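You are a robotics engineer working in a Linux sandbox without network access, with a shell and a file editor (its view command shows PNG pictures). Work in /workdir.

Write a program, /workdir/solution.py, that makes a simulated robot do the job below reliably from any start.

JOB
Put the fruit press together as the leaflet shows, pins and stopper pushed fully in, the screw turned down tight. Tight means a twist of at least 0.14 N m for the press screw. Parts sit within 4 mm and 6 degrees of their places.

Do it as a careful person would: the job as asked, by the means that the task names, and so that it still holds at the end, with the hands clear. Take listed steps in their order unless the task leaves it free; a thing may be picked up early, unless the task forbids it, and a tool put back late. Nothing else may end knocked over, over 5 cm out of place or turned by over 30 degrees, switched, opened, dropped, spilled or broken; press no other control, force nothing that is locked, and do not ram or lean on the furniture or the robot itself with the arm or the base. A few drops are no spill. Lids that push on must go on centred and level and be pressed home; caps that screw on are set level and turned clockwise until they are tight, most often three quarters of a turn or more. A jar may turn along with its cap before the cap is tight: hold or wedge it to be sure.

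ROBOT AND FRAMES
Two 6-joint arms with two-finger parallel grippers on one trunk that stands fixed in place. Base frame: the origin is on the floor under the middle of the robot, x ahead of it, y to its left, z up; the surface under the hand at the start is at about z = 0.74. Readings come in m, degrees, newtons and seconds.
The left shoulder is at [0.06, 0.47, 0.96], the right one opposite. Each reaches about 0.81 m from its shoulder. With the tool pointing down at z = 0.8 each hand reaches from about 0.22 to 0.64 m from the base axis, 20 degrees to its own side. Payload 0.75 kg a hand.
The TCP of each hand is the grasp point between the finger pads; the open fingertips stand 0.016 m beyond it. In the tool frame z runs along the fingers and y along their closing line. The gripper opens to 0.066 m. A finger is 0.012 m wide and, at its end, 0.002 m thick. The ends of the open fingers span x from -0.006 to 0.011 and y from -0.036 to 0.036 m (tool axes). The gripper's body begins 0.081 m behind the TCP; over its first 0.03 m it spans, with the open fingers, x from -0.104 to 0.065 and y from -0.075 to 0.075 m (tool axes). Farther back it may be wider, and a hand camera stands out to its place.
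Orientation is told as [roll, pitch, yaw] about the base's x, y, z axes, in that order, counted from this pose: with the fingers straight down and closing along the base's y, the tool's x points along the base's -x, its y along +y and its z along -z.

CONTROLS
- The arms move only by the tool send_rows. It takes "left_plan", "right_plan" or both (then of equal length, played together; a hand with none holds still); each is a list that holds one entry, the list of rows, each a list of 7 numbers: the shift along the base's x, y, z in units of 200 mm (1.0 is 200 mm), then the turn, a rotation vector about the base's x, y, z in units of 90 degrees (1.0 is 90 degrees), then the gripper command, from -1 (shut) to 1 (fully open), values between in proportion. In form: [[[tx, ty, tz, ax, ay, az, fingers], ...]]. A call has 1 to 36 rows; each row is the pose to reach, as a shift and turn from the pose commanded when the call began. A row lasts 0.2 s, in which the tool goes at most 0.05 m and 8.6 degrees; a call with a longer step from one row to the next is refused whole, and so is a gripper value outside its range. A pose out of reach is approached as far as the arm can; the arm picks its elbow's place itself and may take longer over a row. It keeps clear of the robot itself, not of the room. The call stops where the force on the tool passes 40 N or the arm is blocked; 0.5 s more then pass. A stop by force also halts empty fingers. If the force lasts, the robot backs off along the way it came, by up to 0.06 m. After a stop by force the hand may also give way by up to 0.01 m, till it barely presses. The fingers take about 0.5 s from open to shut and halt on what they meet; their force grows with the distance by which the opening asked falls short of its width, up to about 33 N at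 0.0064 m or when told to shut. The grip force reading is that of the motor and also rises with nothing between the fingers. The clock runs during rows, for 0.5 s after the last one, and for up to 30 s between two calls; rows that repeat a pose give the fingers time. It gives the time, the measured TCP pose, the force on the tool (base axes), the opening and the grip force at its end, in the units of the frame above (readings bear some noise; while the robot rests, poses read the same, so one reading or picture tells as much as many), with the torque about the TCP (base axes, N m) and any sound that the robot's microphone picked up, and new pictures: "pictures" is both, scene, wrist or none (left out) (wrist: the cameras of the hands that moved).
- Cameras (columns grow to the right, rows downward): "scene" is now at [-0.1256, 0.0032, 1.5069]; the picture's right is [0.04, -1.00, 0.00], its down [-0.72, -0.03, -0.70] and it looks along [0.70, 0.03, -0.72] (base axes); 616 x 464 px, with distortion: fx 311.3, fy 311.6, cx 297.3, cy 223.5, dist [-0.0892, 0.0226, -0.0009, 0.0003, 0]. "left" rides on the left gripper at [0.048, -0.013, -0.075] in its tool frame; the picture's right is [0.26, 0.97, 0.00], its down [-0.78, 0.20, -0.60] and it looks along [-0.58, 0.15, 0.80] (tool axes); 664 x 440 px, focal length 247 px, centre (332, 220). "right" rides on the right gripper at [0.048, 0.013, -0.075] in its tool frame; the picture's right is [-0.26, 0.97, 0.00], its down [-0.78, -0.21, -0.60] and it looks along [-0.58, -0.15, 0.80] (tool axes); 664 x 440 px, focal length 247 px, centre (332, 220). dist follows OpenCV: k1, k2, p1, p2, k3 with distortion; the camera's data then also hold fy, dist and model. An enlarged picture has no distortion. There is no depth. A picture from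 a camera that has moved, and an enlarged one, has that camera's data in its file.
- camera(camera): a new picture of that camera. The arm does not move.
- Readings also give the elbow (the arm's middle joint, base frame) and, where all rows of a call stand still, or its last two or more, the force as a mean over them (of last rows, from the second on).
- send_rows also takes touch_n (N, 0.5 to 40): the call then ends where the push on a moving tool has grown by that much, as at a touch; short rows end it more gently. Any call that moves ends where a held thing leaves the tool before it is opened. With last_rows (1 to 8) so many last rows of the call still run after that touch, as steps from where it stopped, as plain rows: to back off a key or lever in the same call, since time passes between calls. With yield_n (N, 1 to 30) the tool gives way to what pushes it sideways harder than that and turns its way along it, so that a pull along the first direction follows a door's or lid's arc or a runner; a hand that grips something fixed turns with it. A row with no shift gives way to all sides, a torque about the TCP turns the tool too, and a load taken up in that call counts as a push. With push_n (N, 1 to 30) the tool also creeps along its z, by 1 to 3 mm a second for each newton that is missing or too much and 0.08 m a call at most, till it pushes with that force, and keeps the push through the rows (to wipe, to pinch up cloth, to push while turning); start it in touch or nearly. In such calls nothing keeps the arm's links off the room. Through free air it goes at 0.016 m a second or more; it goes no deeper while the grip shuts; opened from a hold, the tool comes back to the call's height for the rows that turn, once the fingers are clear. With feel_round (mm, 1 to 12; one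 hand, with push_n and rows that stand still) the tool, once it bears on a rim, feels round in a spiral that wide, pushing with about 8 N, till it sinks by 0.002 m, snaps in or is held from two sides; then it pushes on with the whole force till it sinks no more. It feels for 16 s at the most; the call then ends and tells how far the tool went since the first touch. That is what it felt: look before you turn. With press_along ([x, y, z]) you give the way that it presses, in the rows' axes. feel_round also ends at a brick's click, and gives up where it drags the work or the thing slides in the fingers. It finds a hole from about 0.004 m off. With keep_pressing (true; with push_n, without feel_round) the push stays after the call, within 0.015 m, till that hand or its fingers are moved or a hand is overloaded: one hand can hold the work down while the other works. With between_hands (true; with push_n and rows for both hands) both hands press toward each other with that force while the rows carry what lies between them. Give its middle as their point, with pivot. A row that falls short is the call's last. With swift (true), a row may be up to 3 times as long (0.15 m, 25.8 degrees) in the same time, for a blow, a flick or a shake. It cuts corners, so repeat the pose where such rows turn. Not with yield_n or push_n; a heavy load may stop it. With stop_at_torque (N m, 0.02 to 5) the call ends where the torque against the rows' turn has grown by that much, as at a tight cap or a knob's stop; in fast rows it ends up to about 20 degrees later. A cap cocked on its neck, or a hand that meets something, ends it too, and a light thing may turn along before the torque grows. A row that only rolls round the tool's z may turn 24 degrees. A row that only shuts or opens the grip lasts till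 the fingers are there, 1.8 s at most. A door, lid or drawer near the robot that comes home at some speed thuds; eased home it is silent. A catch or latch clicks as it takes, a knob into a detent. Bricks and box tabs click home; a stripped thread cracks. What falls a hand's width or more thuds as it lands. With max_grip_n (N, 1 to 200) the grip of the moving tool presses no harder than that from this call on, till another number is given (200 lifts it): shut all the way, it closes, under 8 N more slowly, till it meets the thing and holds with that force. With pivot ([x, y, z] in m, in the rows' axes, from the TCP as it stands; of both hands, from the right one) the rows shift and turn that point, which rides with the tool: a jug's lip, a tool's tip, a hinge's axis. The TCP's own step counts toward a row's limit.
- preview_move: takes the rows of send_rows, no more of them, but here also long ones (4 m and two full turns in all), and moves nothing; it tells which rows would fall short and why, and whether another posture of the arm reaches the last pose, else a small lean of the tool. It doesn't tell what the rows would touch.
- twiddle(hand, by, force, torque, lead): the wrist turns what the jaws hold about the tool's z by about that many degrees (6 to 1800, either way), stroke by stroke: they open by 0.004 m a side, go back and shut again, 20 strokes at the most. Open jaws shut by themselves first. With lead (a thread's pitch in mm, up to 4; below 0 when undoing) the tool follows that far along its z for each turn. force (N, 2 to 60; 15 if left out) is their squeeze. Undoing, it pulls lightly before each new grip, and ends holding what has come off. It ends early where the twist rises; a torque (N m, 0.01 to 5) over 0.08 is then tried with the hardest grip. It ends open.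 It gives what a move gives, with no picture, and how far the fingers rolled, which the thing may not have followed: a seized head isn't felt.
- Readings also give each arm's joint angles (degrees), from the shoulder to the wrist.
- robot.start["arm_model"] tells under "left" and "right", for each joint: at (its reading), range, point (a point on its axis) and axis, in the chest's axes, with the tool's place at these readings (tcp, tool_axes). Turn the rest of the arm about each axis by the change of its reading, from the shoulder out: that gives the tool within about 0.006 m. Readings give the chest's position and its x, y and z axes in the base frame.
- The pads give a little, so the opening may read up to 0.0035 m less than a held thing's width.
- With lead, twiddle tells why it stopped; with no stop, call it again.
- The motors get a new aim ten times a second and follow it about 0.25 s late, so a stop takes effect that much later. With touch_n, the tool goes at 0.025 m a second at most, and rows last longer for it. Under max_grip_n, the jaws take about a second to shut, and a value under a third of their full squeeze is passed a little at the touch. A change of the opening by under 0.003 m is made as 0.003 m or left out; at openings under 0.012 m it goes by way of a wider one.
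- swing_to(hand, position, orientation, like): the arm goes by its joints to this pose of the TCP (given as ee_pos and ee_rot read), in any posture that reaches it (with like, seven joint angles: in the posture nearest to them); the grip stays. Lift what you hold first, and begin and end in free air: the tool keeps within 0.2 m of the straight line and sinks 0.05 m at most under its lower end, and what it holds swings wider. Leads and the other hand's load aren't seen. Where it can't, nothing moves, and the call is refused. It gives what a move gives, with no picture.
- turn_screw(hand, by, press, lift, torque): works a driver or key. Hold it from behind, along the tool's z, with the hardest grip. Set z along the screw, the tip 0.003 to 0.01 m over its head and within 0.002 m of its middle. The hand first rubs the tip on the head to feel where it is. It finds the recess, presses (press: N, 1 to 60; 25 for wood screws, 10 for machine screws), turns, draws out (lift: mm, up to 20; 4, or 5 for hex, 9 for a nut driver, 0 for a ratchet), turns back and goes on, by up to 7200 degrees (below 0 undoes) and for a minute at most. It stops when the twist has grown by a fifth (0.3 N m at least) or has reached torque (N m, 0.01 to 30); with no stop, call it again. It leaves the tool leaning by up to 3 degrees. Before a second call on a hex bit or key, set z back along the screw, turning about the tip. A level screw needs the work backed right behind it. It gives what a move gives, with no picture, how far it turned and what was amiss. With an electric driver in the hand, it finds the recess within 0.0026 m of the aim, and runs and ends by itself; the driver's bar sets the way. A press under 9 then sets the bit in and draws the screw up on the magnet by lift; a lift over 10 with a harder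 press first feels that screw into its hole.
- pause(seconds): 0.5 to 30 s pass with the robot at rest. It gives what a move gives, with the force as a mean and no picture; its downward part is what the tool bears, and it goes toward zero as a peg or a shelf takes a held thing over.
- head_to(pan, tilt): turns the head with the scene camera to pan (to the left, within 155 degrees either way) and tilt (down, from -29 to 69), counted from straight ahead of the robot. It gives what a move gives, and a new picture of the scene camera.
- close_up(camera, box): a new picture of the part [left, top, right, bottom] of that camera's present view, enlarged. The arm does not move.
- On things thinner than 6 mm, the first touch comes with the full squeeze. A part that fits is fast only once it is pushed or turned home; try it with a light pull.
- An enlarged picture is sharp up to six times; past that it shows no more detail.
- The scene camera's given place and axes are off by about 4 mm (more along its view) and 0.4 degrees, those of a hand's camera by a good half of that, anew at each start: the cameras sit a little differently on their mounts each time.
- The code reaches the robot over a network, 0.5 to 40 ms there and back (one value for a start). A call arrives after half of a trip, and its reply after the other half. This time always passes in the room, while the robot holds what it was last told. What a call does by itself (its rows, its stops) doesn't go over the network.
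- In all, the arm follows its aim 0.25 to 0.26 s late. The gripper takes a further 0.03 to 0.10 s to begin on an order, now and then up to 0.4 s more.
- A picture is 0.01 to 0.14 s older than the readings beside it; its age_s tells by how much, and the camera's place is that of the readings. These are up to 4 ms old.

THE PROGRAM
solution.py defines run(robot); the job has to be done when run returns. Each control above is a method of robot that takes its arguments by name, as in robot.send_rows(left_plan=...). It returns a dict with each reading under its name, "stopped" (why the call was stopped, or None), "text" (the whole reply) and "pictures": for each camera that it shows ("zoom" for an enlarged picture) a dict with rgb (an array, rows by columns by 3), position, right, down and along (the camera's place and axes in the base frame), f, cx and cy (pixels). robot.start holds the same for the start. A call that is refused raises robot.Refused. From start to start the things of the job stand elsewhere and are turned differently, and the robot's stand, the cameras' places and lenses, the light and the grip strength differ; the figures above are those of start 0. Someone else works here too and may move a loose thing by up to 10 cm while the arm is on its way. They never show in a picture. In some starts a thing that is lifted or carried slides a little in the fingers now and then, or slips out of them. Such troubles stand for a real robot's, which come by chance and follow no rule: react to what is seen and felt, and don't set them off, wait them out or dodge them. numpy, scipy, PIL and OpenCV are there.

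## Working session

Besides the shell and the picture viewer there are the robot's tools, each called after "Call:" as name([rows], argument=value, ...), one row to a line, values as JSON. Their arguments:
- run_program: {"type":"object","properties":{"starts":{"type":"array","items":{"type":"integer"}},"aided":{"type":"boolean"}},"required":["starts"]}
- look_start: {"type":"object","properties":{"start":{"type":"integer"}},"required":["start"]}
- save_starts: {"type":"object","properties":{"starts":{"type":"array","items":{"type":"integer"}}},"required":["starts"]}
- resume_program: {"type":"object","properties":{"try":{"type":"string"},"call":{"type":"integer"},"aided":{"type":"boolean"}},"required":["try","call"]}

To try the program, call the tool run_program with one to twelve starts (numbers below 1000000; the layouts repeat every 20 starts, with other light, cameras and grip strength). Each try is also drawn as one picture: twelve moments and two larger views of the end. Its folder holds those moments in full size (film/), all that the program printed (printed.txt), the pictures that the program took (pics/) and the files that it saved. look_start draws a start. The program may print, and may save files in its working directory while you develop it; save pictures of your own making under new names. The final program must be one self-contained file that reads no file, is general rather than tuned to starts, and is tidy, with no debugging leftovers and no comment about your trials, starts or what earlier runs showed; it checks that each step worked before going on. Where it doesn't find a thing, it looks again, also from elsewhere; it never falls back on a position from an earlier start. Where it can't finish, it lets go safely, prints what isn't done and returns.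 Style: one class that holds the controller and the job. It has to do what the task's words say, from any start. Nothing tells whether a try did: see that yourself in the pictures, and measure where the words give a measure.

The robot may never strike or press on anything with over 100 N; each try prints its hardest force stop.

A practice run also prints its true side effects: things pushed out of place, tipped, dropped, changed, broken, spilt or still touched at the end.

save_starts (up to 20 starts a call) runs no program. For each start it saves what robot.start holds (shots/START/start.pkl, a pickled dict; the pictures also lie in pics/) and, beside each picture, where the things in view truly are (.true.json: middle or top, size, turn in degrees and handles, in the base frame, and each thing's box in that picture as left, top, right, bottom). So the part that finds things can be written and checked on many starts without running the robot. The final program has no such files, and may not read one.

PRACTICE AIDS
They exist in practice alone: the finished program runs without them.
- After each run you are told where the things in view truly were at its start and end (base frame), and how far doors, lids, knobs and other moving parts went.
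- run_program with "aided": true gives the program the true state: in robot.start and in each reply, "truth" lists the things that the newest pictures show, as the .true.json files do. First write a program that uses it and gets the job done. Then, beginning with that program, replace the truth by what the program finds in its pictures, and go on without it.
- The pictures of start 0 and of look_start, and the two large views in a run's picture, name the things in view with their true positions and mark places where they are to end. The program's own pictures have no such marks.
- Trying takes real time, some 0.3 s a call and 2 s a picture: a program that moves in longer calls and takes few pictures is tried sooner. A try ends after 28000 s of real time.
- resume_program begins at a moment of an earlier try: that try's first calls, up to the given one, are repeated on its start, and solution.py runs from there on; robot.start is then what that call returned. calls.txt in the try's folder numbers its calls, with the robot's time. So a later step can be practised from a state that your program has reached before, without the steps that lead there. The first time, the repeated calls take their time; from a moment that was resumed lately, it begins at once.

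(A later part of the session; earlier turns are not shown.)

```bash
cd /workdir; cat src/a_geometry.py
```

```text
"""Put the fruit press together with two soft arms.

Every thing is known by its shape. Its place, and the true place of each hand, is found by fitting
the edges of these shapes to the pictures. Poses are 4 x 4 matrices in the base frame, in metres.
"""
from itertools import product
from types import SimpleNamespace as Record

import cv2
import numpy as np
from scipy.optimize import linear_sum_assignment
from scipy.spatial.transform import Rotation

MM = 0.001
TABLE = 0.74
UP = np.array([0.0, 0.0, 1.0])
STILL = np.zeros(3)


# ---------------------------------------------------------------- poses

def turn(axis, degrees):
    """The rotation matrix about the axis 'x', 'y' or 'z'."""
    c, s = np.cos(np.radians(degrees)), np.sin(np.radians(degrees))
    return np.array({'x': [[1, 0, 0], [0, c, -s], [0, s, c]],
                     'y': [[c, 0, s], [0, 1, 0], [-s, 0, c]],
                     'z': [[c, -s, 0], [s, c, 0], [0, 0, 1]]}[axis])


def pose_of(position, axes):
    pose = np.eye(4)
    pose[:3, :3], pose[:3, 3] = axes, position
    return pose


def at(x=0, y=0, z=0, yaw=0, pitch=0, roll=0):
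    """A pose given in millimetres and degrees."""
    return pose_of(np.array([x, y, z]) * MM, turn('z', yaw) @ turn('y', pitch) @ turn('x', roll))


def inverse(pose):
    return pose_of(-pose[:3, 3] @ pose[:3, :3], pose[:3, :3].T)


def carry(pose, points):
    """Points of a body in the frame in which its pose (or each of a stack of poses) is given."""
    return points @ np.swapaxes(pose[..., :3, :3], -1, -2) + pose[..., None, :3, 3]


def shifted(pose, shift):
    return pose_of(pose[:3, 3] + shift, pose[:3, :3])


def twisted(pose, twist):
    """The pose shifted by twist[:3] and turned about its own origin by twist[3:], in base axes."""
    return pose_of(pose[:3, 3] + twist[:3], Rotation.from_rotvec(twist[3:]).as_matrix() @ pose[:3, :3])


def twist_between(start, end):
    rotation = Rotation.from_matrix(end[:3, :3] @ start[:3, :3].T).as_rotvec()
    return np.r_[end[:3, 3] - start[:3, 3], rotation]


def gap(start, end):
    """How far two poses are apart, in millimetres and degrees."""
    twist = twist_between(start, end)
    return np.linalg.norm(twist[:3]) / MM, np.degrees(np.linalg.norm(twist[3:]))


def spread(shift, angle, axes=np.eye(3)):
    """The twists by which a pose is uncertain, as columns; given in millimetres and degrees."""
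    sizes = np.r_[np.broadcast_to(shift, 3) * MM, np.radians(np.broadcast_to(angle, 3))]
    return (np.kron(np.eye(2), axes) * sizes)[:, sizes > 0]


def unit(vector):
    return np.asarray(vector) / np.linalg.norm(vector)


def bearing(vector):
    return np.degrees(np.arctan2(vector[1], vector[0]))


def wrapped(degrees, period=360):
    return (degrees + period / 2) % period - period / 2


# ---------------------------------------------------------------- arms

SIDE = {'left': 1, 'right': -1}
OTHER = {'left': 'right', 'right': 'left'}
SHOULDER = {hand: np.array([0.06, 0.47 * side, 0.96]) for hand, side in SIDE.items()}
JOINT_SIGNS = {hand: np.array([-side, 1, 1, -side, 1, -side]) for hand, side in SIDE.items()}
UPPER_ARM, FOREARM, WRIST = np.array([0.0595, 0, 0.3]), 0.3, 0.1997
FINGERS_DOWN = np.diag([-1.0, 1.0, -1.0])
STIFFNESS = np.array([160, 170, 300, 42, 70, 14])
OPEN = 0.066


def tool_axes(heading, tilt, roll=0):
    """The tool, tilted from straight down toward a heading; at a roll of zero its camera is underneath."""
    return turn('z', heading) @ turn('y', -tilt) @ FINGERS_DOWN @ turn('z', roll)


def links(hand, joints):
    """The frames of the six links and of the tool, for joint angles in degrees."""
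    upper = turn('z', joints[0]) @ turn('y', joints[1])
    fore = upper @ turn('y', joints[2] - 90)
    rolled = fore @ turn('x', joints[3])
    bent = rolled @ turn('y', joints[4])
    tool = bent @ turn('x', joints[5]) @ turn('y', 90)
    elbow = SHOULDER[hand] + upper @ UPPER_ARM
    wrist = elbow + FOREARM * fore[:, 0]
    return Record(tool=pose_of(wrist + WRIST * tool[:, 2], tool), upper=pose_of(SHOULDER[hand], upper),
                  fore=pose_of(elbow, fore), pivots=np.array([SHOULDER[hand]] * 2 + [elbow] + [wrist] * 3),
                  axes=np.array([UP, upper[:, 1], upper[:, 1], fore[:, 0], rolled[:, 1], tool[:, 2]]))


def jacobian(arm, point=None):
    """The twist of the tool, or of a point that rides on it, for a turn of one degree in each joint."""
    point = arm.tool[:3, 3] if point is None else point
    return np.radians(np.c_[np.cross(arm.axes, point - arm.pivots), arm.axes].T)


def solve_arm(hand, pose, near=None):
    """The joint angles for a pose of the tool, nearest to those given; None if it is out of reach."""
    wrist = pose[:3, 3] - WRIST * pose[:3, 2] - SHOULDER[hand]
    upper, span = np.linalg.norm(UPPER_ARM), np.linalg.norm(wrist)
    if not 0.2 < span < upper + FOREARM - 0.001:
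        return None
    crook = np.degrees(np.arctan2(UPPER_ARM[0], UPPER_ARM[2]))
    rise = np.arcsin(wrist[2] / span) + np.arccos((span ** 2 + upper ** 2 - FOREARM ** 2) / (2 * upper * span))
    bend = np.arccos((span ** 2 - upper ** 2 - FOREARM ** 2) / (2 * upper * FOREARM))
    waist, shoulder, elbow = bearing(wrist), 90 - crook - np.degrees(rise), np.degrees(bend) + crook
    rest = (turn('z', waist) @ turn('y', shoulder + elbow - 90)).T @ pose[:3, :3] @ turn('y', -90)
    options = []
    for sign in (1, -1):
        roll = np.degrees(np.arctan2(sign * rest[1, 0], -sign * rest[2, 0]))
        pitch = sign * np.degrees(np.arccos(np.clip(rest[0, 0], -1, 1)))
        spin = np.degrees(np.arctan2(sign * rest[0, 1], sign * rest[0, 2]))
        if abs(roll) < 170 and -100 < pitch < 122 and abs(spin) < 172:
            options.append(np.array([waist, shoulder, elbow, roll, pitch, spin]))
    if near is None:
        return min(options, key=lambda joints: abs(joints[3]), default=None)
    return min(options, key=lambda joints: abs(joints - near).sum(), default=None)


def joint_give(arm, force, point):
    """By how many degrees each joint gives way to a force at a point."""
    return np.degrees(np.cross(arm.axes, point - arm.pivots) @ force / STIFFNESS)


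def joint_play(arm, weight=0.0):
    """By how many degrees each joint sags under the arm and its load, and by how many friction holds it back."""
    tool = arm.tool[:3, :3] * 0.1
    levers = np.array([arm.pivots[2] - arm.pivots[1], arm.pivots[3] - arm.pivots[2], tool[:, 2], tool[:, 0]])
    softness = np.array([[0, 0, 0, 0], [3.57, 2.41, 1.9, -0.6], [0, 1.1, 1.2, -0.4],
                         [0, 0, 4.3, -1.2], [0, 0, 1.9, -1.3], [0, 0, 0, -1.3]])
    sag = (arm.axes * (softness @ np.cross(levers, -UP))).sum(axis=1) + joint_give(arm, -weight * UP, arm.tool[:3, 3])
    return sag, np.array([0.16, 0.53 + 0.5 * abs(sag[1]), 0.43, 0.18, 0.24, 0.16])


# ---------------------------------------------------------------- shapes, in millimetres

def lines(corners, closed=False):
    """Straight edges from corner to corner."""
    corners = np.array(corners, float) * MM
    features = []
    for a, b in zip(corners, np.roll(corners, -1, axis=0)[:None if closed else -1]):
        count = int(np.clip(np.linalg.norm(b - a) / 0.005, 3, 16))
        share = 0.05 + 0.9 * (np.arange(count)[:, None] + 0.5) / count
        features.append(('edge', np.eye(4), (a + share * (b - a), np.tile((b - a) / count, (count, 1)))))
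    return features


def ring(radius, z, half_angle=180):
    """A round edge about the z axis, or the part of it that lies about the x axis."""
    count = int(np.clip(radius * half_angle / 130, 16 if half_angle == 180 else 7, 80))
    step = np.radians(2 * half_angle / count)
    angle = (np.arange(count) + 0.5 - count / 2) * step
    radial = radius * MM * np.c_[np.cos(angle), np.sin(angle), 0 * angle]
    return [('edge', np.eye(4), (radial + z * MM * UP, step * np.cross(UP, radial)))]


def frame(half_x, half_y, z):
    return lines([(-half_x, -half_y, z), (half_x, -half_y, z), (half_x, half_y, z), (-half_x, half_y, z)], True)


def barrel(radius, low, high):
    """The outline of a round body about the z axis."""
    return [('barrel', np.eye(4), np.array([radius, low, high]) * MM)]


def tube(radius, low, high, bore=-1000):
    """Round matter about the z axis."""
    return [('solid', at(z=(low + high) / 2), np.r_[np.array([radius, radius, (high - low) / 2, bore]) * MM, 1])]


def block(x, y, z):
    """Matter that fills three ranges."""
    ranges = np.array([x, y, z], float)
    return [('solid', at(*ranges.mean(axis=1)), np.r_[np.ptp(ranges, axis=1) / 2 * MM, -1, 0])]


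def box(half_x, half_y, low, high):
    posts = [lines([(x, y, low), (x, y, high)])[0] for x in (-half_x, half_x) for y in (-half_y, half_y)]
    return block((-half_x, half_x), (-half_y, half_y), (low, high)) + frame(half_x, half_y, high) + posts


def rod(radius, low, high):
    return tube(radius, low, high) + barrel(radius, low, high)


def placed(pose, features):
    return [(kind, pose @ own, data) for kind, own, data in features]


def shape(colour, features):
    """Gather features into arrays: edges, outlines, solids, points on the solids and points within them."""
    edges = [(carry(pose, data[0]), data[1] @ pose[:3, :3].T) for kind, pose, data in features if kind == 'edge']
    solids = [(pose, data) for kind, pose, data in features if kind == 'solid']
    skin, core = [], []
    for pose, (x, y, z, bore, is_round) in solids:
        ticks = [np.linspace(-half, half, int(half / 0.007) + 2) for half in (x, y, z)]
        if is_round:
            angle = np.linspace(0, 2 * np.pi, int(x / 0.002) + 6, endpoint=False)
            skin.append(carry(pose, np.array([(x * np.cos(a), x * np.sin(a), h) for a in angle for h in ticks[2]])))
        else:
            grid = np.stack(np.meshgrid(*ticks), axis=-1).reshape(-1, 3)
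            skin.append(carry(pose, grid[(abs(abs(grid) - (x, y, z)) < 1e-9).sum(axis=1) >= 2]))
        reach = (x + bore) / 2 / x if bore > 0 else 0.6
        star = np.array([(1, 0, 0.6), (-1, 0, 0.6), (0, 1, -0.6), (0, -1, -0.6)]) * (reach * x, reach * y, z)
        core.append(carry(pose, star))
    return Record(colour=colour, barrels=[(pose, data) for kind, pose, data in features if kind == 'barrel'],
                  points=np.concatenate([edge[0] for edge in edges] + [np.zeros((0, 3))]),
                  steps=np.concatenate([edge[1] for edge in edges] + [np.zeros((0, 3))]),
                  frames=np.array([pose for pose, _ in solids]), sizes=np.array([size for _, size in solids]),
                  skin=np.concatenate(skin), core=np.concatenate(core))


PLATFORM, SLOT_FLOOR, SOCKET_TOP, SOCKET_FLOOR = 36.1, 24.1, 74, 24
STAVE_RADIUS, STAVE_SHOULDER, STAVE_TOP = 60.8, 87.8, 115
SPOUT = at(-152.9, 0, 32.2, pitch=90)
PIN_HOLES = [at(-12.5, y, 60.4, pitch=90) for y in (-98, 98)]
POCKETS = [at(x, y, 4) for x in (-30, 30) for y in (96, 32, -32, -96)]
PIN_SEATS = [at(-20.6, y, 21, pitch=90) for y in (42, 0, -42)]


def base_shape():
    parts = tube(126.7, 0, 44.1, 120.6) + ring(126.7, 44.1) + ring(120.6, 44.1) + tube(121, 0, 22)
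    parts += tube(76.9, 22, PLATFORM, 68.5) + tube(53.2, 22, PLATFORM) + ring(76.9, PLATFORM)
    slot = lines([(x, y, PLATFORM) for x, y in ((65.4, -20.15), (53.25, -20.15), (53.25, 20.15), (65.4, 20.15))])
    for k in range(8):
        parts += placed(at(yaw=22.5 + 45 * k), slot + ring(68.5, PLATFORM, 15))
    for y, hole in zip((-98, 98), PIN_HOLES):
        parts += placed(at(y=y), box(12.5, 14.9, 30, SOCKET_TOP) + frame(7.7, 10.8, SOCKET_TOP))
        parts += placed(hole, ring(4.6, 0))
    parts += placed(SPOUT, rod(10.4, 0, 24) + ring(10.4, 0) + ring(7.6, 0))
    foot = lines([(130, -11.6, 5.2), (146.1, -11.6, 5.2), (146.1, 11.6, 5.2), (130, 11.6, 5.2)])
    for k in range(4):
        parts += placed(at(yaw=45 + 90 * k), foot + block((126, 146), (-11.6, 11.6), (0, 5.2)))
    return shape('red', parts)


def stave_shape():
    """A stave stands on its origin; x is the way that its round face looks."""
    parts = []
    for radius, low, high in ((67.6, 0, STAVE_SHOULDER), (62.5, STAVE_SHOULDER, STAVE_TOP)):
        side = np.sqrt(radius ** 2 - 19.4 ** 2)
        outline = [(side, -19.4), (54, -19.4), (54, 19.4), (side, 19.4)]
        parts += block((54, side), (-19.4, 19.4), (low, high)) + block((side, radius - 0.7), (-10, 10), (low, high))
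        for x, y in outline:
            parts += lines([(x, y, low), (x, y, high)])
        parts += ring(radius, high, 16)
        if low == 0:
            parts += lines([(x, y, 0) for x, y in outline]) + ring(radius, 0, 16)
        else:
            parts += lines([(x, y, high) for x, y in outline])
    return shape('warm', placed(at(-STAVE_RADIUS), parts))


def hoop_shape(colour, outer, inner, height):
    rims = ring(outer, height) + ring(inner, height) + ring(outer, 0) + ring(inner, 0)
    return shape(colour, tube(outer, 0, height, inner) + barrel(outer, 0, height) + rims)


def yoke_shape():
    """The yoke stands on its origin, its legs on the x axis."""
    half = placed(at(98), box(9.7, 6.95, 0, 182)[:1] + frame(9.7, 6.95, 0))
    half += block((18, 80), (-6.95, 6.95), (200.6, 222.2))
    half += placed(at(87.5, 0, 201.4, pitch=45), block((-17, 17), (-6.95, 6.95), (-11, 11)))
    for y in (-6.95, 6.95):
        half += lines([(107.7, y, 0), (107.7, y, 202.1), (82.2, y, 222.2), (19, y, 222.2)])
        half += lines([(88.3, y, 0), (88.3, y, 180.7), (72.2, y, 200.6), (19, y, 200.6)])
    nut = rod(18, 198.7, 224.6) + ring(18, 198.7) + ring(18, 224.6) + ring(10, 224.6)
    return shape('red', half + placed(at(yaw=180), half) + nut)


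def screw_shape():
    """The screw stands on its tip, its bar along the y axis."""
    hub = rod(15, 86, 107) + ring(15, 86) + ring(15, 107) + ring(12, 110)
    arm = placed(at(z=98, roll=90), rod(5.9, 15, 50) + tube(8.3, 50, 63) + barrel(8.6, 54.5, 57.5))
    return shape('any', hub + rod(7.6, 0, 86) + arm + placed(at(yaw=180), arm))


def pin_shape(shank):
    """A pin or the stopper: its origin is the end of its head, z the way that it is pushed."""
    head = rod(9, 2, 23) + ring(7, 0) + ring(9, 2) + ring(9, 23)
    return shape('warm', head + rod(shank, 23, 47))


def cradle_shape():
    parts = box(27.2, 64.6, 0, 5.2)
    for y in (42, 0, -42):
        parts += block((-25, 12), (y - 5, y + 5), (5, 12))
    return shape('warm', parts)


def finger_shape(side):
    """A finger in the tool frame of a shut gripper."""
    def edge(*corners):
        return lines([(x, side * y, z) for x, y, z in corners])

    parts = edge((8, -0.1, 15.2), (-0.9, -0.1, 15.3), (-24.1, 6.3, -49.3))
    parts += edge((8.9, 2.8, 14.7), (16.1, 17.5, -20.5))
    for x, y, z in (((-3, 9), (0, 4), (8, 15.5)), ((-7, 11), (1, 8), (-3, 8)), ((-12, 14), (2, 14), (-17, -3)),
                    ((-18, 18), (3, 22), (-34, -17)), ((-25, 28), (5, 38), (-81, -34))):
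        parts += block(x, sorted(side * value for value in y), z)
    return shape('any', parts)


def hand_shape(side):
    parts = block((-28, 28), (-75, 75), (-108, -81)) + block((-28, 28), (-32, 32), (-215, -108))
    parts += block((-104, -58), (-23, 23), (-128, -81)) + block((-58, -28), (-20, 20), (-135, -105))
    parts += block((43, 66), sorted((-3 * side, -27 * side)), (-97, -73))
    return shape('any', parts)


SHAPES = {
    'base': base_shape(),
    'rack': shape('warm', box(47.8, 127.9, 0, 15.6)),
    'leaflet': shape('any', block((125, 300), (-110, 300), (0, 280))),
    'stand': shape('warm', box(121.7, 19.9, 0, 45.8)),
    'block': shape('warm', box(21.8, 21.8, 0, 46.1) + ring(8.5, 46.1)),
    'cradle': cradle_shape(),
    'stave': stave_shape(),
    'wide hoop': hoop_shape('any', 72.3, 69.6, 26),
    'narrow hoop': hoop_shape('any', 67.9, 64.9, 16),
    'plunger': shape('warm', rod(52.1, 1, 14.1) + ring(52.1, 14.1) + ring(50.1, 16.1) + ring(52.1, 1)
                     + rod(15, 14.1, 133) + ring(15, 133) + ring(13, 135)),
    'cap': shape('warm', rod(19.6, 0, 20) + ring(19.6, 20) + ring(19.6, 0)),
    'yoke': yoke_shape(),
    'screw': screw_shape(),
    'pin': pin_shape(3.85),
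    'stopper': pin_shape(5.9),
    'upper arm': shape('any', block((-25, 70), (-30, 30), (0, 330))),
    'forearm': shape('any', block((-20, 320), (-32, 32), (-28, 28))),
}


def grasps(width, opening, place, headings, tilts, bother=0.0, reach=0, rolls=(0, 180)):
    """Poses of the tool on a part; the place lies so far beyond the tool's point, toward the fingertips."""
    return [Record(pose=pose_of(np.array(place) * MM, tool_axes(heading, tilt, roll)) @ at(-reach / 3, 0, -reach),
                   width=width * MM, opening=opening * MM, bother=bother + 0.3 * (roll == 180))
            for heading in headings for tilt in tilts for roll in rolls]


SLANTS = range(10, 71, 10)
GRASPS = {
    'stave': grasps(8.5, 26, (-2.5, 0, 108), (90, -90), SLANTS) + grasps(8.5, 26, (-2.5, 0, 112), (90, -90), SLANTS, 0.5)
    + grasps(38.8, 52, (-4, 0, 104), (0,), range(40, 81, 10), 0.2)
    + grasps(38.8, 52, (-4, 0, 107), (0,), range(40, 81, 10), 0.5, 5)
    + grasps(38.8, 52, (-4, 0, 110), (0,), range(40, 81, 10), 1, 9),
    'wide hoop': grasps(2.7, 26, (71, 0, 22), (90, -90), SLANTS[:4], reach=10),
    'narrow hoop': grasps(3, 26, (66.4, 0, 12.5), (90, -90), SLANTS[:4], reach=10),
    'plunger': grasps(30, 56, (0, 0, 124), (0,), SLANTS),
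    'cap': grasps(39.2, 60, (0, 0, 13), (0,), SLANTS, reach=7),
    'yoke': grasps(25.9, 52, (0, 0, 211.6), range(45, 136, 10), (90,), rolls=(90, -90)),
    'screw': grasps(30, 54, (0, 0, 97), (40, 55, 90, 125, 140), range(50, 91, 10)),
    'pin': grasps(18, 38, (0, 0, 11), (0,), range(150, 59, -10), reach=6),
}
GRASPS['stopper'] = GRASPS['pin']
TURNS = {kind: range(0, 360, 15) for kind in GRASPS} | {'stave': (0,), 'yoke': (0, 180), 'screw': (0, 180)}
WEIGHTS = {'stave': 0.3, 'wide hoop': 1.2, 'narrow hoop': 0.7, 'plunger': 1.0, 'yoke': 2.6, 'screw': 1.2}


def seat(pose, depth, least, play, axis=-UP, lead=0, turns=None):
    """A place for a part, and how it goes in along the axis, in millimetres.

    The depth of the place and the least depth for letting go count from the mouth, where the part begins to have
    so little play. Before the mouth it may have to be led in over some way.
    """
    return Record(pose=pose, axis=axis, depth=depth * MM, least=least * MM, play=play * MM, lead=lead * MM, turns=turns)


def kind_of(name):
    return name.rstrip(' 0123456789')


def distances(points, frames, sizes):
    """The distance of each point from each solid, below zero within it."""
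    local = abs(np.einsum('nmi,mij->nmj', points[:, None] - frames[:, :3, 3], frames[:, :3, :3], optimize=True))
    over = local - sizes[:, :3]
    radius, is_round = np.hypot(local[..., 0], local[..., 1]), sizes[:, 4] > 0
    over[..., 0] = np.where(is_round, np.maximum(radius - sizes[:, 0], sizes[:, 3] - radius), over[..., 0])
    over[..., 1] = np.where(is_round, -1, over[..., 1])
    return np.linalg.norm(np.maximum(over, 0), axis=2) + np.minimum(over.max(axis=2), 0)


def hidden(points, eye, frames, sizes):
    """Which points a solid hides from the eye."""
    rays = eye - points
    way = rays / np.linalg.norm(rays, axis=1)[:, None]
    centres = frames[:, :3, 3] - eye
    ray, solid = np.nonzero((centres ** 2).sum(axis=1) - (way @ centres.T) ** 2 < (sizes[:, :3] ** 2).sum(axis=1))
    start = np.einsum('ni,nij->nj', points[ray] - frames[solid, :3, 3], frames[solid, :3, :3])
    step = np.einsum('ni,nij->nj', rays[ray], frames[solid, :3, :3]) + 1e-12
    size = sizes[solid] - np.array([1, 1, 1, -1, 0]) * 0.3 * MM
    walls = np.array([(-size[:, :3] - start) / step, (size[:, :3] - start) / step])
    enter, leave = np.maximum(walls.min(axis=0).max(axis=1), 0), np.minimum(walls.max(axis=0).min(axis=1), 1)
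    pace = (step[:, :2] ** 2).sum(axis=1)
    nearest = -(start[:, :2] * step[:, :2]).sum(axis=1) / pace
    miss = ((start[:, :2] + nearest[:, None] * step[:, :2]) ** 2).sum(axis=1)
    outer, inner = (np.sqrt(np.maximum(np.maximum(radius, 0) ** 2 - miss, 0) / pace) for radius in size[:, [0, 3]].T)
    enter = np.where(size[:, 4] > 0, np.maximum(enter, nearest - outer), enter)
    leave = np.where(size[:, 4] > 0, np.minimum(leave, nearest + outer), leave)
    in_bore = (enter >= nearest - inner) & (leave <= nearest + inner)
    return np.isin(np.arange(len(points)), ray[(leave > enter) & ~in_bore])


# ---------------------------------------------------------------- pictures

def colour_masks(rgb):
    """Where a picture is red, and where it has the colour of wood or brass."""
    red, green, blue = np.log(cv2.blur(rgb, (3, 3)) + 6.0).transpose(2, 0, 1)
    return {'red': (red - green > 0.62) & (green - blue < 0.45), 'any': np.ones(red.shape, bool),
            'warm': (red - blue > 0.25) & (green - blue > 0.16) & (red - green < 0.3 + (green - blue))}


def edge_distances(rgb, gate):
    """For eight directions, the distance of each pixel from an edge of that direction within the gate."""
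    smooth = cv2.GaussianBlur(16 * np.sqrt(rgb.astype(np.float32)), (0, 0), 1.0)
    across, down = (cv2.Sobel(smooth, -1, *order) for order in ((1, 0), (0, 1)))
    best = (across ** 2 + down ** 2).argmax(axis=2)[..., None]
    across, down = (np.take_along_axis(slope, best, 2)[..., 0] for slope in (across, down))
    edges = cv2.Canny((4 * across).astype(np.int16), (4 * down).astype(np.int16), 45, 80, L2gradient=True)
    rows, columns = np.nonzero((edges > 0) & gate)
    direction = np.arctan2(down[rows, columns], across[rows, columns]) * 8 / np.pi
    maps = []
    for k in range(8):
        free = np.ones(edges.shape, np.uint8)
        chosen = abs(wrapped(direction - k, 8)) < 0.9
        free[rows[chosen], columns[chosen]] = 0
        maps.append(np.minimum(cv2.distanceTransform(free, cv2.DIST_L2, 3), 99))
    return np.array(maps)


def pixels(image, where):
    """The values of an image at the nearest pixels."""
    column, row = (np.clip(where[..., k] + 0.5, 0, image.shape[1 - k] - 1).astype(int) for k in (0, 1))
    return image[row, column]


def nearest_edges(image, gate, where, normals, radius):
    """How far along each normal the likeliest edge lies, and how strong it is."""
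    offsets = np.arange(-radius - 1, radius + 1.01, 0.5)
    scan = where[:, None] + offsets[:, None] * normals[:, None]
    profile = 0
    for aside in (-1.5, 0, 1.5):
        line = (scan + aside * normals[:, None, ::-1] * (1, -1)).astype(np.float32)
        profile = profile + cv2.remap(image, line[..., 0], line[..., 1], cv2.INTER_LINEAR) / 3
    slope = np.linalg.norm(profile[:, 2:] - profile[:, :-2], axis=2)
    before, middle, after = slope[:, :-2], slope[:, 1:-1], slope[:, 2:]
    peaks = (middle >= before) & (middle > after) & (middle > 2.5) & pixels(gate, scan[:, 2:-2])
    merit = peaks * np.sqrt(np.minimum(middle, 30)) * np.exp(-1.4 * (offsets[2:-2] / radius) ** 2)
    best = np.arange(len(where)), merit.argmax(axis=1)
    fine = 0.25 * (before - after)[best] / np.minimum((before - 2 * middle + after)[best], -1e-6)
    return offsets[2:-2][best[1]] + np.clip(fine, -0.3, 0.3), middle[best] * peaks[best]
```

```bash
cd /workdir; cat src/b_vision.py src/c_search.py
```

```text
class PressBuilder:
    """Sees the parts, moves the arms and builds the press."""

    def __init__(self, robot):
        self.robot = robot
        self.random = np.random.default_rng(1)
        self.pose, self.shape, self.parent = {}, {}, {}
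        self.arms, self.done = {}, []
        for hand, side in SIDE.items():
            self.arms[hand] = Record(joints=None, read=None, width=OPEN, aim=None, grip=OPEN, holds=None,
                                     error=np.zeros(30), doubt=np.eye(30), trim=np.zeros(6))
            along, right = unit([-0.5767, 0.1528 * side, 0.8025]), unit([0.256 * side, 0.9667, 0])
            down = unit(np.cross(along, right))
            mount = pose_of([0.0476, -0.0128 * side, -0.0746], np.array([np.cross(down, along), down, along]).T)
            self.add(hand, hand_shape(side), np.eye(4))
            self.add(hand + ' camera', None, mount, hand)
            self.add(hand + ' grip', None, np.eye(4), hand)
            for finger in (1, -1):
                self.add(f'{hand} finger {finger}', finger_shape(finger), np.eye(4), hand)
            for link in ('upper arm', 'forearm'):
                self.add(f'{hand} {link}', SHAPES[link], np.eye(4))
        self.note(robot.start)

    # ------------------------------------------------------------ the model of the room

    def add(self, name, form, pose, parent=None):
        self.pose[name], self.parent[name] = pose, parent
        if form is not None:
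            self.shape[name] = form

    def family(self, name):
        """A body and all that rides on it."""
        riders = [self.family(child) for child, parent in self.parent.items() if parent == name]
        return sum(riders, [name])

    def put(self, name, pose):
        change = pose @ inverse(self.pose[name])
        for member in self.family(name)[1:]:
            self.pose[member] = change @ self.pose[member]
        self.pose[name] = pose

    def things(self):
        """The bodies that are not part of the robot."""
        return [name for name in self.shape if name.split()[0] not in SIDE]

    def solids(self, names):
        frames = [self.pose[name] @ self.shape[name].frames for name in names]
        sizes = [self.shape[name].sizes for name in names]
        return np.concatenate(frames + [np.zeros((0, 4, 4))]), np.concatenate(sizes + [np.zeros((0, 5))])

    def outline(self, name, eye):
        """Points on the edges of a body as seen from the eye, and the step along the edge at each."""
        form, pose = self.shape[name], self.pose[name]
        points, steps = [carry(pose, form.points)], [form.steps @ pose[:3, :3].T]
        for own, (radius, low, high) in form.barrels:
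            axes = pose @ own
            x, y, _ = carry(inverse(axes), eye[None])[0]
            count = int(np.clip((high - low) / 0.004, 2, 12))
            heights = low + (high - low) * (np.arange(count) + 0.5) / count
            for sign in (1, -1):
                angle = np.arctan2(y, x) + sign * np.arccos(min(1, radius / (np.hypot(x, y) + 1e-9)))
                points.append(carry(axes, np.outer(heights, UP) + radius * np.array([np.cos(angle), np.sin(angle), 0])))
                steps.append(np.tile(axes[:3, 2] * (high - low) / count, (count, 1)))
        return np.concatenate(points), np.concatenate(steps)

    # ------------------------------------------------------------ seeing

    def view_of(self, camera, picture):
        rgb = np.ascontiguousarray(picture['rgb'])
        view = Record(camera=camera, eye=camera + ' camera', f=picture['f'], rgb=rgb, maps={},
                      centre=np.array([picture['cx'], picture['cy']]), size=np.array(rgb.shape[1::-1]),
                      image=cv2.GaussianBlur(rgb.astype(np.float32), (0, 0), 0.7), colours=colour_masks(rgb))
        view.gates = {colour: cv2.dilate(mask.astype(np.uint8), np.ones((7, 7))) > 0
                      for colour, mask in view.colours.items()}
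        return view

    def look(self, camera, points=None, margin=0.012):
        """A picture from a camera, enlarged to the given points as far as that stays sharp."""
        if points is None:
            return self.view_of(camera, self.robot.camera(camera=camera)['pictures'][camera])
        lens = self.robot.start['pictures'][camera]
        size = np.array(lens['rgb'].shape[1::-1])
        local = carry(inverse(self.pose[camera + ' camera']), np.asarray(points))
        depth = np.maximum(local[:, 2:], 0.03)
        slopes = local[:, :2] / depth
        squares = (slopes ** 2).sum(axis=1)[:, None]
        bend = lens['dist'][:2] if lens.get('dist') is not None else (0, 0)
        where = lens['f'] * slopes * (1 + bend[0] * squares + bend[1] * squares ** 2) + (lens['cx'], lens['cy'])
        border = lens['f'] * margin / depth
        low, high = np.clip([(where - border).min(axis=0), (where + border).max(axis=0)], 0, size)
        half = size * np.clip(((high - low) / size).max(), 1 / 6, 0.99) / 2
        middle = np.clip((low + high) / 2, half, size - half)
        reply = self.robot.close_up(camera=camera, box=np.r_[middle - half, middle + half].tolist())
        return self.view_of(camera, reply['pictures']['zoom'])

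    def project(self, view, points):
        """Where points lie in a view, and how far ahead of the camera."""
        eye = self.pose[view.eye]
        local = (points - eye[:3, 3]) @ eye[:3, :3]
        return view.centre + view.f * local[..., :2] / np.maximum(local[..., 2:], 0.005), local[..., 2]

    def finger_mask(self, view):
        """The part of a hand camera's picture that its own fingers cover."""
        mask = np.zeros(view.size[::-1], np.uint8)
        blade = np.array([(8.5, -0.5, 16), (-1.5, -0.5, 16), (9.5, 3.5, 16), (-25, 6, -50), (22, 5, -43),
                          (21, 27, -43), (-25, 27, -50)])
        knuckle = np.array([(x, y, z) for x, z in ((21, -42), (27, -46), (30, -54), (-26, -52), (-26, -81))
                            for y in (5, 41)])
        for finger in (1, -1):
            for piece in (blade, knuckle):
                corners = carry(self.pose[f'{view.camera} finger {finger}'], piece * (1, finger, 1) * MM)
                hull = cv2.convexHull(self.project(view, corners)[0].astype(np.int32))
                cv2.fillConvexPoly(mask, hull, 1)
        return cv2.dilate(mask, np.ones((7, 7))) > 0

    def samples(self, view, names):
        """The points on the edges of these bodies that a view should show, and how they move in it."""
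        eye = self.pose[view.eye]
        outlines = [self.outline(name, eye[:3, 3]) for name in names]
        points, steps = (np.concatenate(column) for column in zip(*outlines))
        owner = np.repeat(np.arange(len(names)), [len(outline[0]) for outline in outlines])
        where, depth = self.project(view, points)
        along = self.project(view, points + steps)[0] - self.project(view, points - steps)[0]
        length = np.linalg.norm(along, axis=1) / 2
        keep = (depth > 0.015) & (length > 0.3) & ((where > 3) & (where < view.size - 4)).all(axis=1)
        if view.camera in SIDE and not names[0].startswith(view.camera):
            keep &= ~pixels(self.finger_mask(view), where)
        screens = [name for name in self.shape if name != 'leaflet' and not name.startswith(view.camera)]
        keep[keep] = ~hidden(points[keep], eye[:3, 3], *self.solids(screens))
        where, depth = where[keep], depth[keep]
        slopes = (where - view.centre) / view.f
        motion = (eye[:3, :2].T - slopes[..., None] * eye[:3, 2]) * (view.f / depth)[:, None, None]
        return Record(view=view, names=names, points=points[keep], owner=owner[keep], where=where, motion=motion,
                      normals=along[keep, ::-1] * (0.5, -0.5) / length[keep, None],
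                      weights=np.minimum(length[keep] / 4, 1),
                      colours=np.array([self.shape[name].colour for name in names])[owner[keep]])

    def sensitivity(self, seen, free):
        """How the samples move in their picture with each of the free twists."""
        columns = []
        for name, twists in free.items():
            family = self.family(name)
            sign = np.isin(seen.names, family)[seen.owner] - float(seen.view.eye in family)
            lever = (seen.points - self.pose[name][:3, 3])[:, None]
            moves = np.concatenate([seen.motion, np.cross(lever, seen.motion)], axis=2)
            columns.append(sign[:, None, None] * moves @ twists)
        return np.concatenate(columns, axis=2)

    def edge_gaps(self, view, colour, where, normals):
        """How far it is from these pixels to the next edge of like direction."""
        if colour not in view.maps:
            view.maps[colour] = edge_distances(view.rgb, view.gates[colour])
        direction = np.round(np.arctan2(normals[..., 1], normals[..., 0]) * 8 / np.pi).astype(int) % 8
        spot = np.clip(where + 0.5, 0, view.size - 1).astype(int)
        return view.maps[colour][direction, spot[..., 1], spot[..., 0]]

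    def nudge(self, free, amounts):
        for name, twists in free.items():
            self.put(name, twisted(self.pose[name], twists @ amounts[:twists.shape[1]]))
            amounts = amounts[twists.shape[1]:]

    def hunt(self, views, free, names):
        """The amounts of the free twists that bring most edges onto edges, searched at random from coarse to fine."""
        groups = []
        for view in views:
            seen = self.samples(view, names)
            moves = self.sensitivity(seen, free)
            useful = seen.weights * (abs(moves).max(axis=(1, 2)) > 0.05)
            chosen = self.random.random(len(useful)) < useful * 260 / max(useful.sum(), 260)
            for colour in set(seen.colours[chosen]):
                part = chosen & (seen.colours == colour)
                groups.append((view, colour, seen.where[part], seen.normals[part], moves[part].astype(np.float32)))
        size = sum(twists.shape[1] for twists in free.values())
        if not groups:
            return np.zeros(size)
        across = np.concatenate([np.einsum('ni,nik->nk', group[3], group[4]) for group in groups])
        metric = across.T @ across / len(across)
        blur = np.clip(np.sqrt(np.trace(metric)) / 3, 1.5, 9)
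        trials = self.random.normal(0, 1.3, (3000, size))
        trials[0] = 0
        for _ in range(6):
            score = -1.5 * (trials ** 2).sum(axis=1)
            for view, colour, where, normals, moves in groups:
                moved = where + (trials.astype(np.float32) @ moves.reshape(-1, size).T).reshape(len(trials), -1, 2)
                score += (1 / (1 + (self.edge_gaps(view, colour, moved, normals) / blur) ** 2)).sum(axis=1)
            best = trials[np.argsort(-score)[:40]]
            noise = np.linalg.cholesky(np.linalg.inv(2 * np.eye(size) + metric / (0.6 * blur) ** 2))
            trials = np.r_[best, np.repeat(best, 20, axis=0) + self.random.normal(size=(800, size)) @ noise.T]
            blur = max(0.6 * blur, 1.2)
        return best[0]

    def fit(self, views, free, names=None, hunt=True):
        """Move the free bodies, within their spreads, until the edges of the named ones lie on those in the views.

        Returns for each named body how many of its edge points were in view and what share of them was met.
        """
        names = names or self.things()
        amounts = np.zeros(sum(twists.shape[1] for twists in free.values()))
        if hunt:
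            amounts = self.hunt(views, free, names)
            self.nudge(free, amounts)
        for radius in (4, 3, 2, 2):
            rows, misses, weights, owners, shown = [], [], [], [], []
            for view in views:
                seen = self.samples(view, names)
                miss, strength = np.zeros((2, len(seen.where)))
                for colour in set(seen.colours):
                    part = seen.colours == colour
                    miss[part], strength[part] = nearest_edges(view.image, view.gates[colour], seen.where[part],
                                                               seen.normals[part], radius)
                rows.append(np.einsum('ni,nik->nk', seen.normals, self.sensitivity(seen, free)))
                misses.append(miss)
                weights.append(seen.weights * np.minimum(strength / 12, 1))
                owners.append(seen.owner)
                shown.append(seen.weights)
            rows, misses, weights, owners, shown = map(np.concatenate, (rows, misses, weights, owners, shown))
            step = np.zeros_like(amounts)
            for scale in np.geomspace(radius / 2, radius / 5, 6):
                trust = weights / (1 + ((misses - rows @ step) / scale) ** 2)
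                normal = rows.T @ (rows * trust[:, None]) + np.eye(len(step))
                step = np.linalg.solve(normal, rows.T @ (trust * misses) - amounts)
            self.nudge(free, step)
            amounts = amounts + step
        met = shown * (weights > 0) * (abs(misses - rows @ step) < 0.8)
        result = Record(amount={}, share={}, doubt={})
        for index, name in enumerate(names):
            result.amount[name] = shown[owners == index].sum()
            result.share[name] = met[owners == index].sum() / (result.amount[name] + 3)
        result.met, result.overall = met.sum(), met.sum() / (shown.sum() + 3)
        covariance = np.linalg.inv(normal)
        for name, twists in free.items():
            count = twists.shape[1]
            result.doubt[name] = twists @ covariance[:count, :count] @ twists.T
            covariance = covariance[count:, count:]
        return result

    def search(self, name, view, middle, reach, stances, tries=6):
        """Look for a thing that stands in one of these stances somewhere within reach of the middle.

        Returns the best matches, each as its merit and its pose. The model is left as it was.
        """
        known, family = self.pose[name], self.family(name)
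        step = np.clip(3 * np.linalg.norm(self.pose[view.eye][:3, 3] - [*middle[:2], TABLE]) / view.f, 0.002, 0.005)
        ticks = [np.arange(-half, half + 1e-6, step) for half in np.broadcast_to(reach, 2)]
        grid = np.stack(np.meshgrid(*ticks, [0]), axis=-1).reshape(-1, 3)
        leads = []
        for stance in stances:
            self.put(name, shifted(stance, [*middle[:2], TABLE]))
            shifts = grid[self.colour_share(view, family, grid, 6) > 0.6]
            colour = self.colour_share(view, family, shifts, 40)
            shifts, colour = shifts[colour > 0.55], colour[colour > 0.55]
            if len(shifts):
                score = colour + 2 * self.edge_share(view, family, shifts)
                leads += [(score[k], shifted(self.pose[name], shifts[k])) for k in np.argsort(-score)[:300]]
        leads.sort(key=lambda lead: -lead[0])
        tried, found = [], []
        for _, pose in leads:
            if len(tried) < tries and all(gap(pose, other) > (12, 0) or gap(pose, other)[1] > 25 for other in tried):
                tried.append(pose)
                self.put(name, pose)
                result = self.fit([view], {name: spread((3, 3, 0), (0, 0, 6 * (len(stances) > 1)))}, family)
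                merit = result.overall * self.colour_share(view, family, np.zeros((1, 3)), 40)[0]
                found.append((merit * min(1, sum(result.amount.values()) / 25), self.pose[name]))
        self.put(name, known)
        return sorted(found, key=lambda match: -match[0])

    def colour_share(self, view, names, shifts, count):
        """For each shift of these bodies, the share of their inner points that has the right colour in the view."""
        shares = []
        for colour in {self.shape[name].colour for name in names} - {'any'}:
            core = np.concatenate([carry(self.pose[name], self.shape[name].core) for name in names
                                   if self.shape[name].colour == colour])
            core = core[np.unique(np.linspace(0, len(core) - 1, count).astype(int))]
            shares.append(pixels(view.colours[colour], self.project(view, core + shifts[:, None])[0]).mean(axis=1))
        return np.mean(shares, axis=0) if shares else np.ones(len(shifts))

    def edge_share(self, view, names, shifts):
        """For each shift of these bodies, about which share of their edges lies on edges of the view."""
        eye = self.pose[view.eye][:3, 3] - np.median(shifts, axis=0)
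        shares = []
        for name in names:
            points, steps = self.outline(name, eye)
            chosen = self.random.permutation(np.flatnonzero(~hidden(points, eye, *self.solids(names))))
            chosen = chosen[:max(20, 90 // len(names))]
            where = self.project(view, points[chosen] + shifts[:, None])[0]
            along = self.project(view, points[chosen] + steps[chosen] + shifts[:, None])[0] - where
            gaps = self.edge_gaps(view, self.shape[name].colour, where, along[..., ::-1] * (1, -1))
            inside = ((where > 0) & (where < view.size)).all(axis=2)
            shares.append(inside / (1 + (gaps / 2.5) ** 2))
        return np.concatenate(shares, axis=1).mean(axis=1)
```

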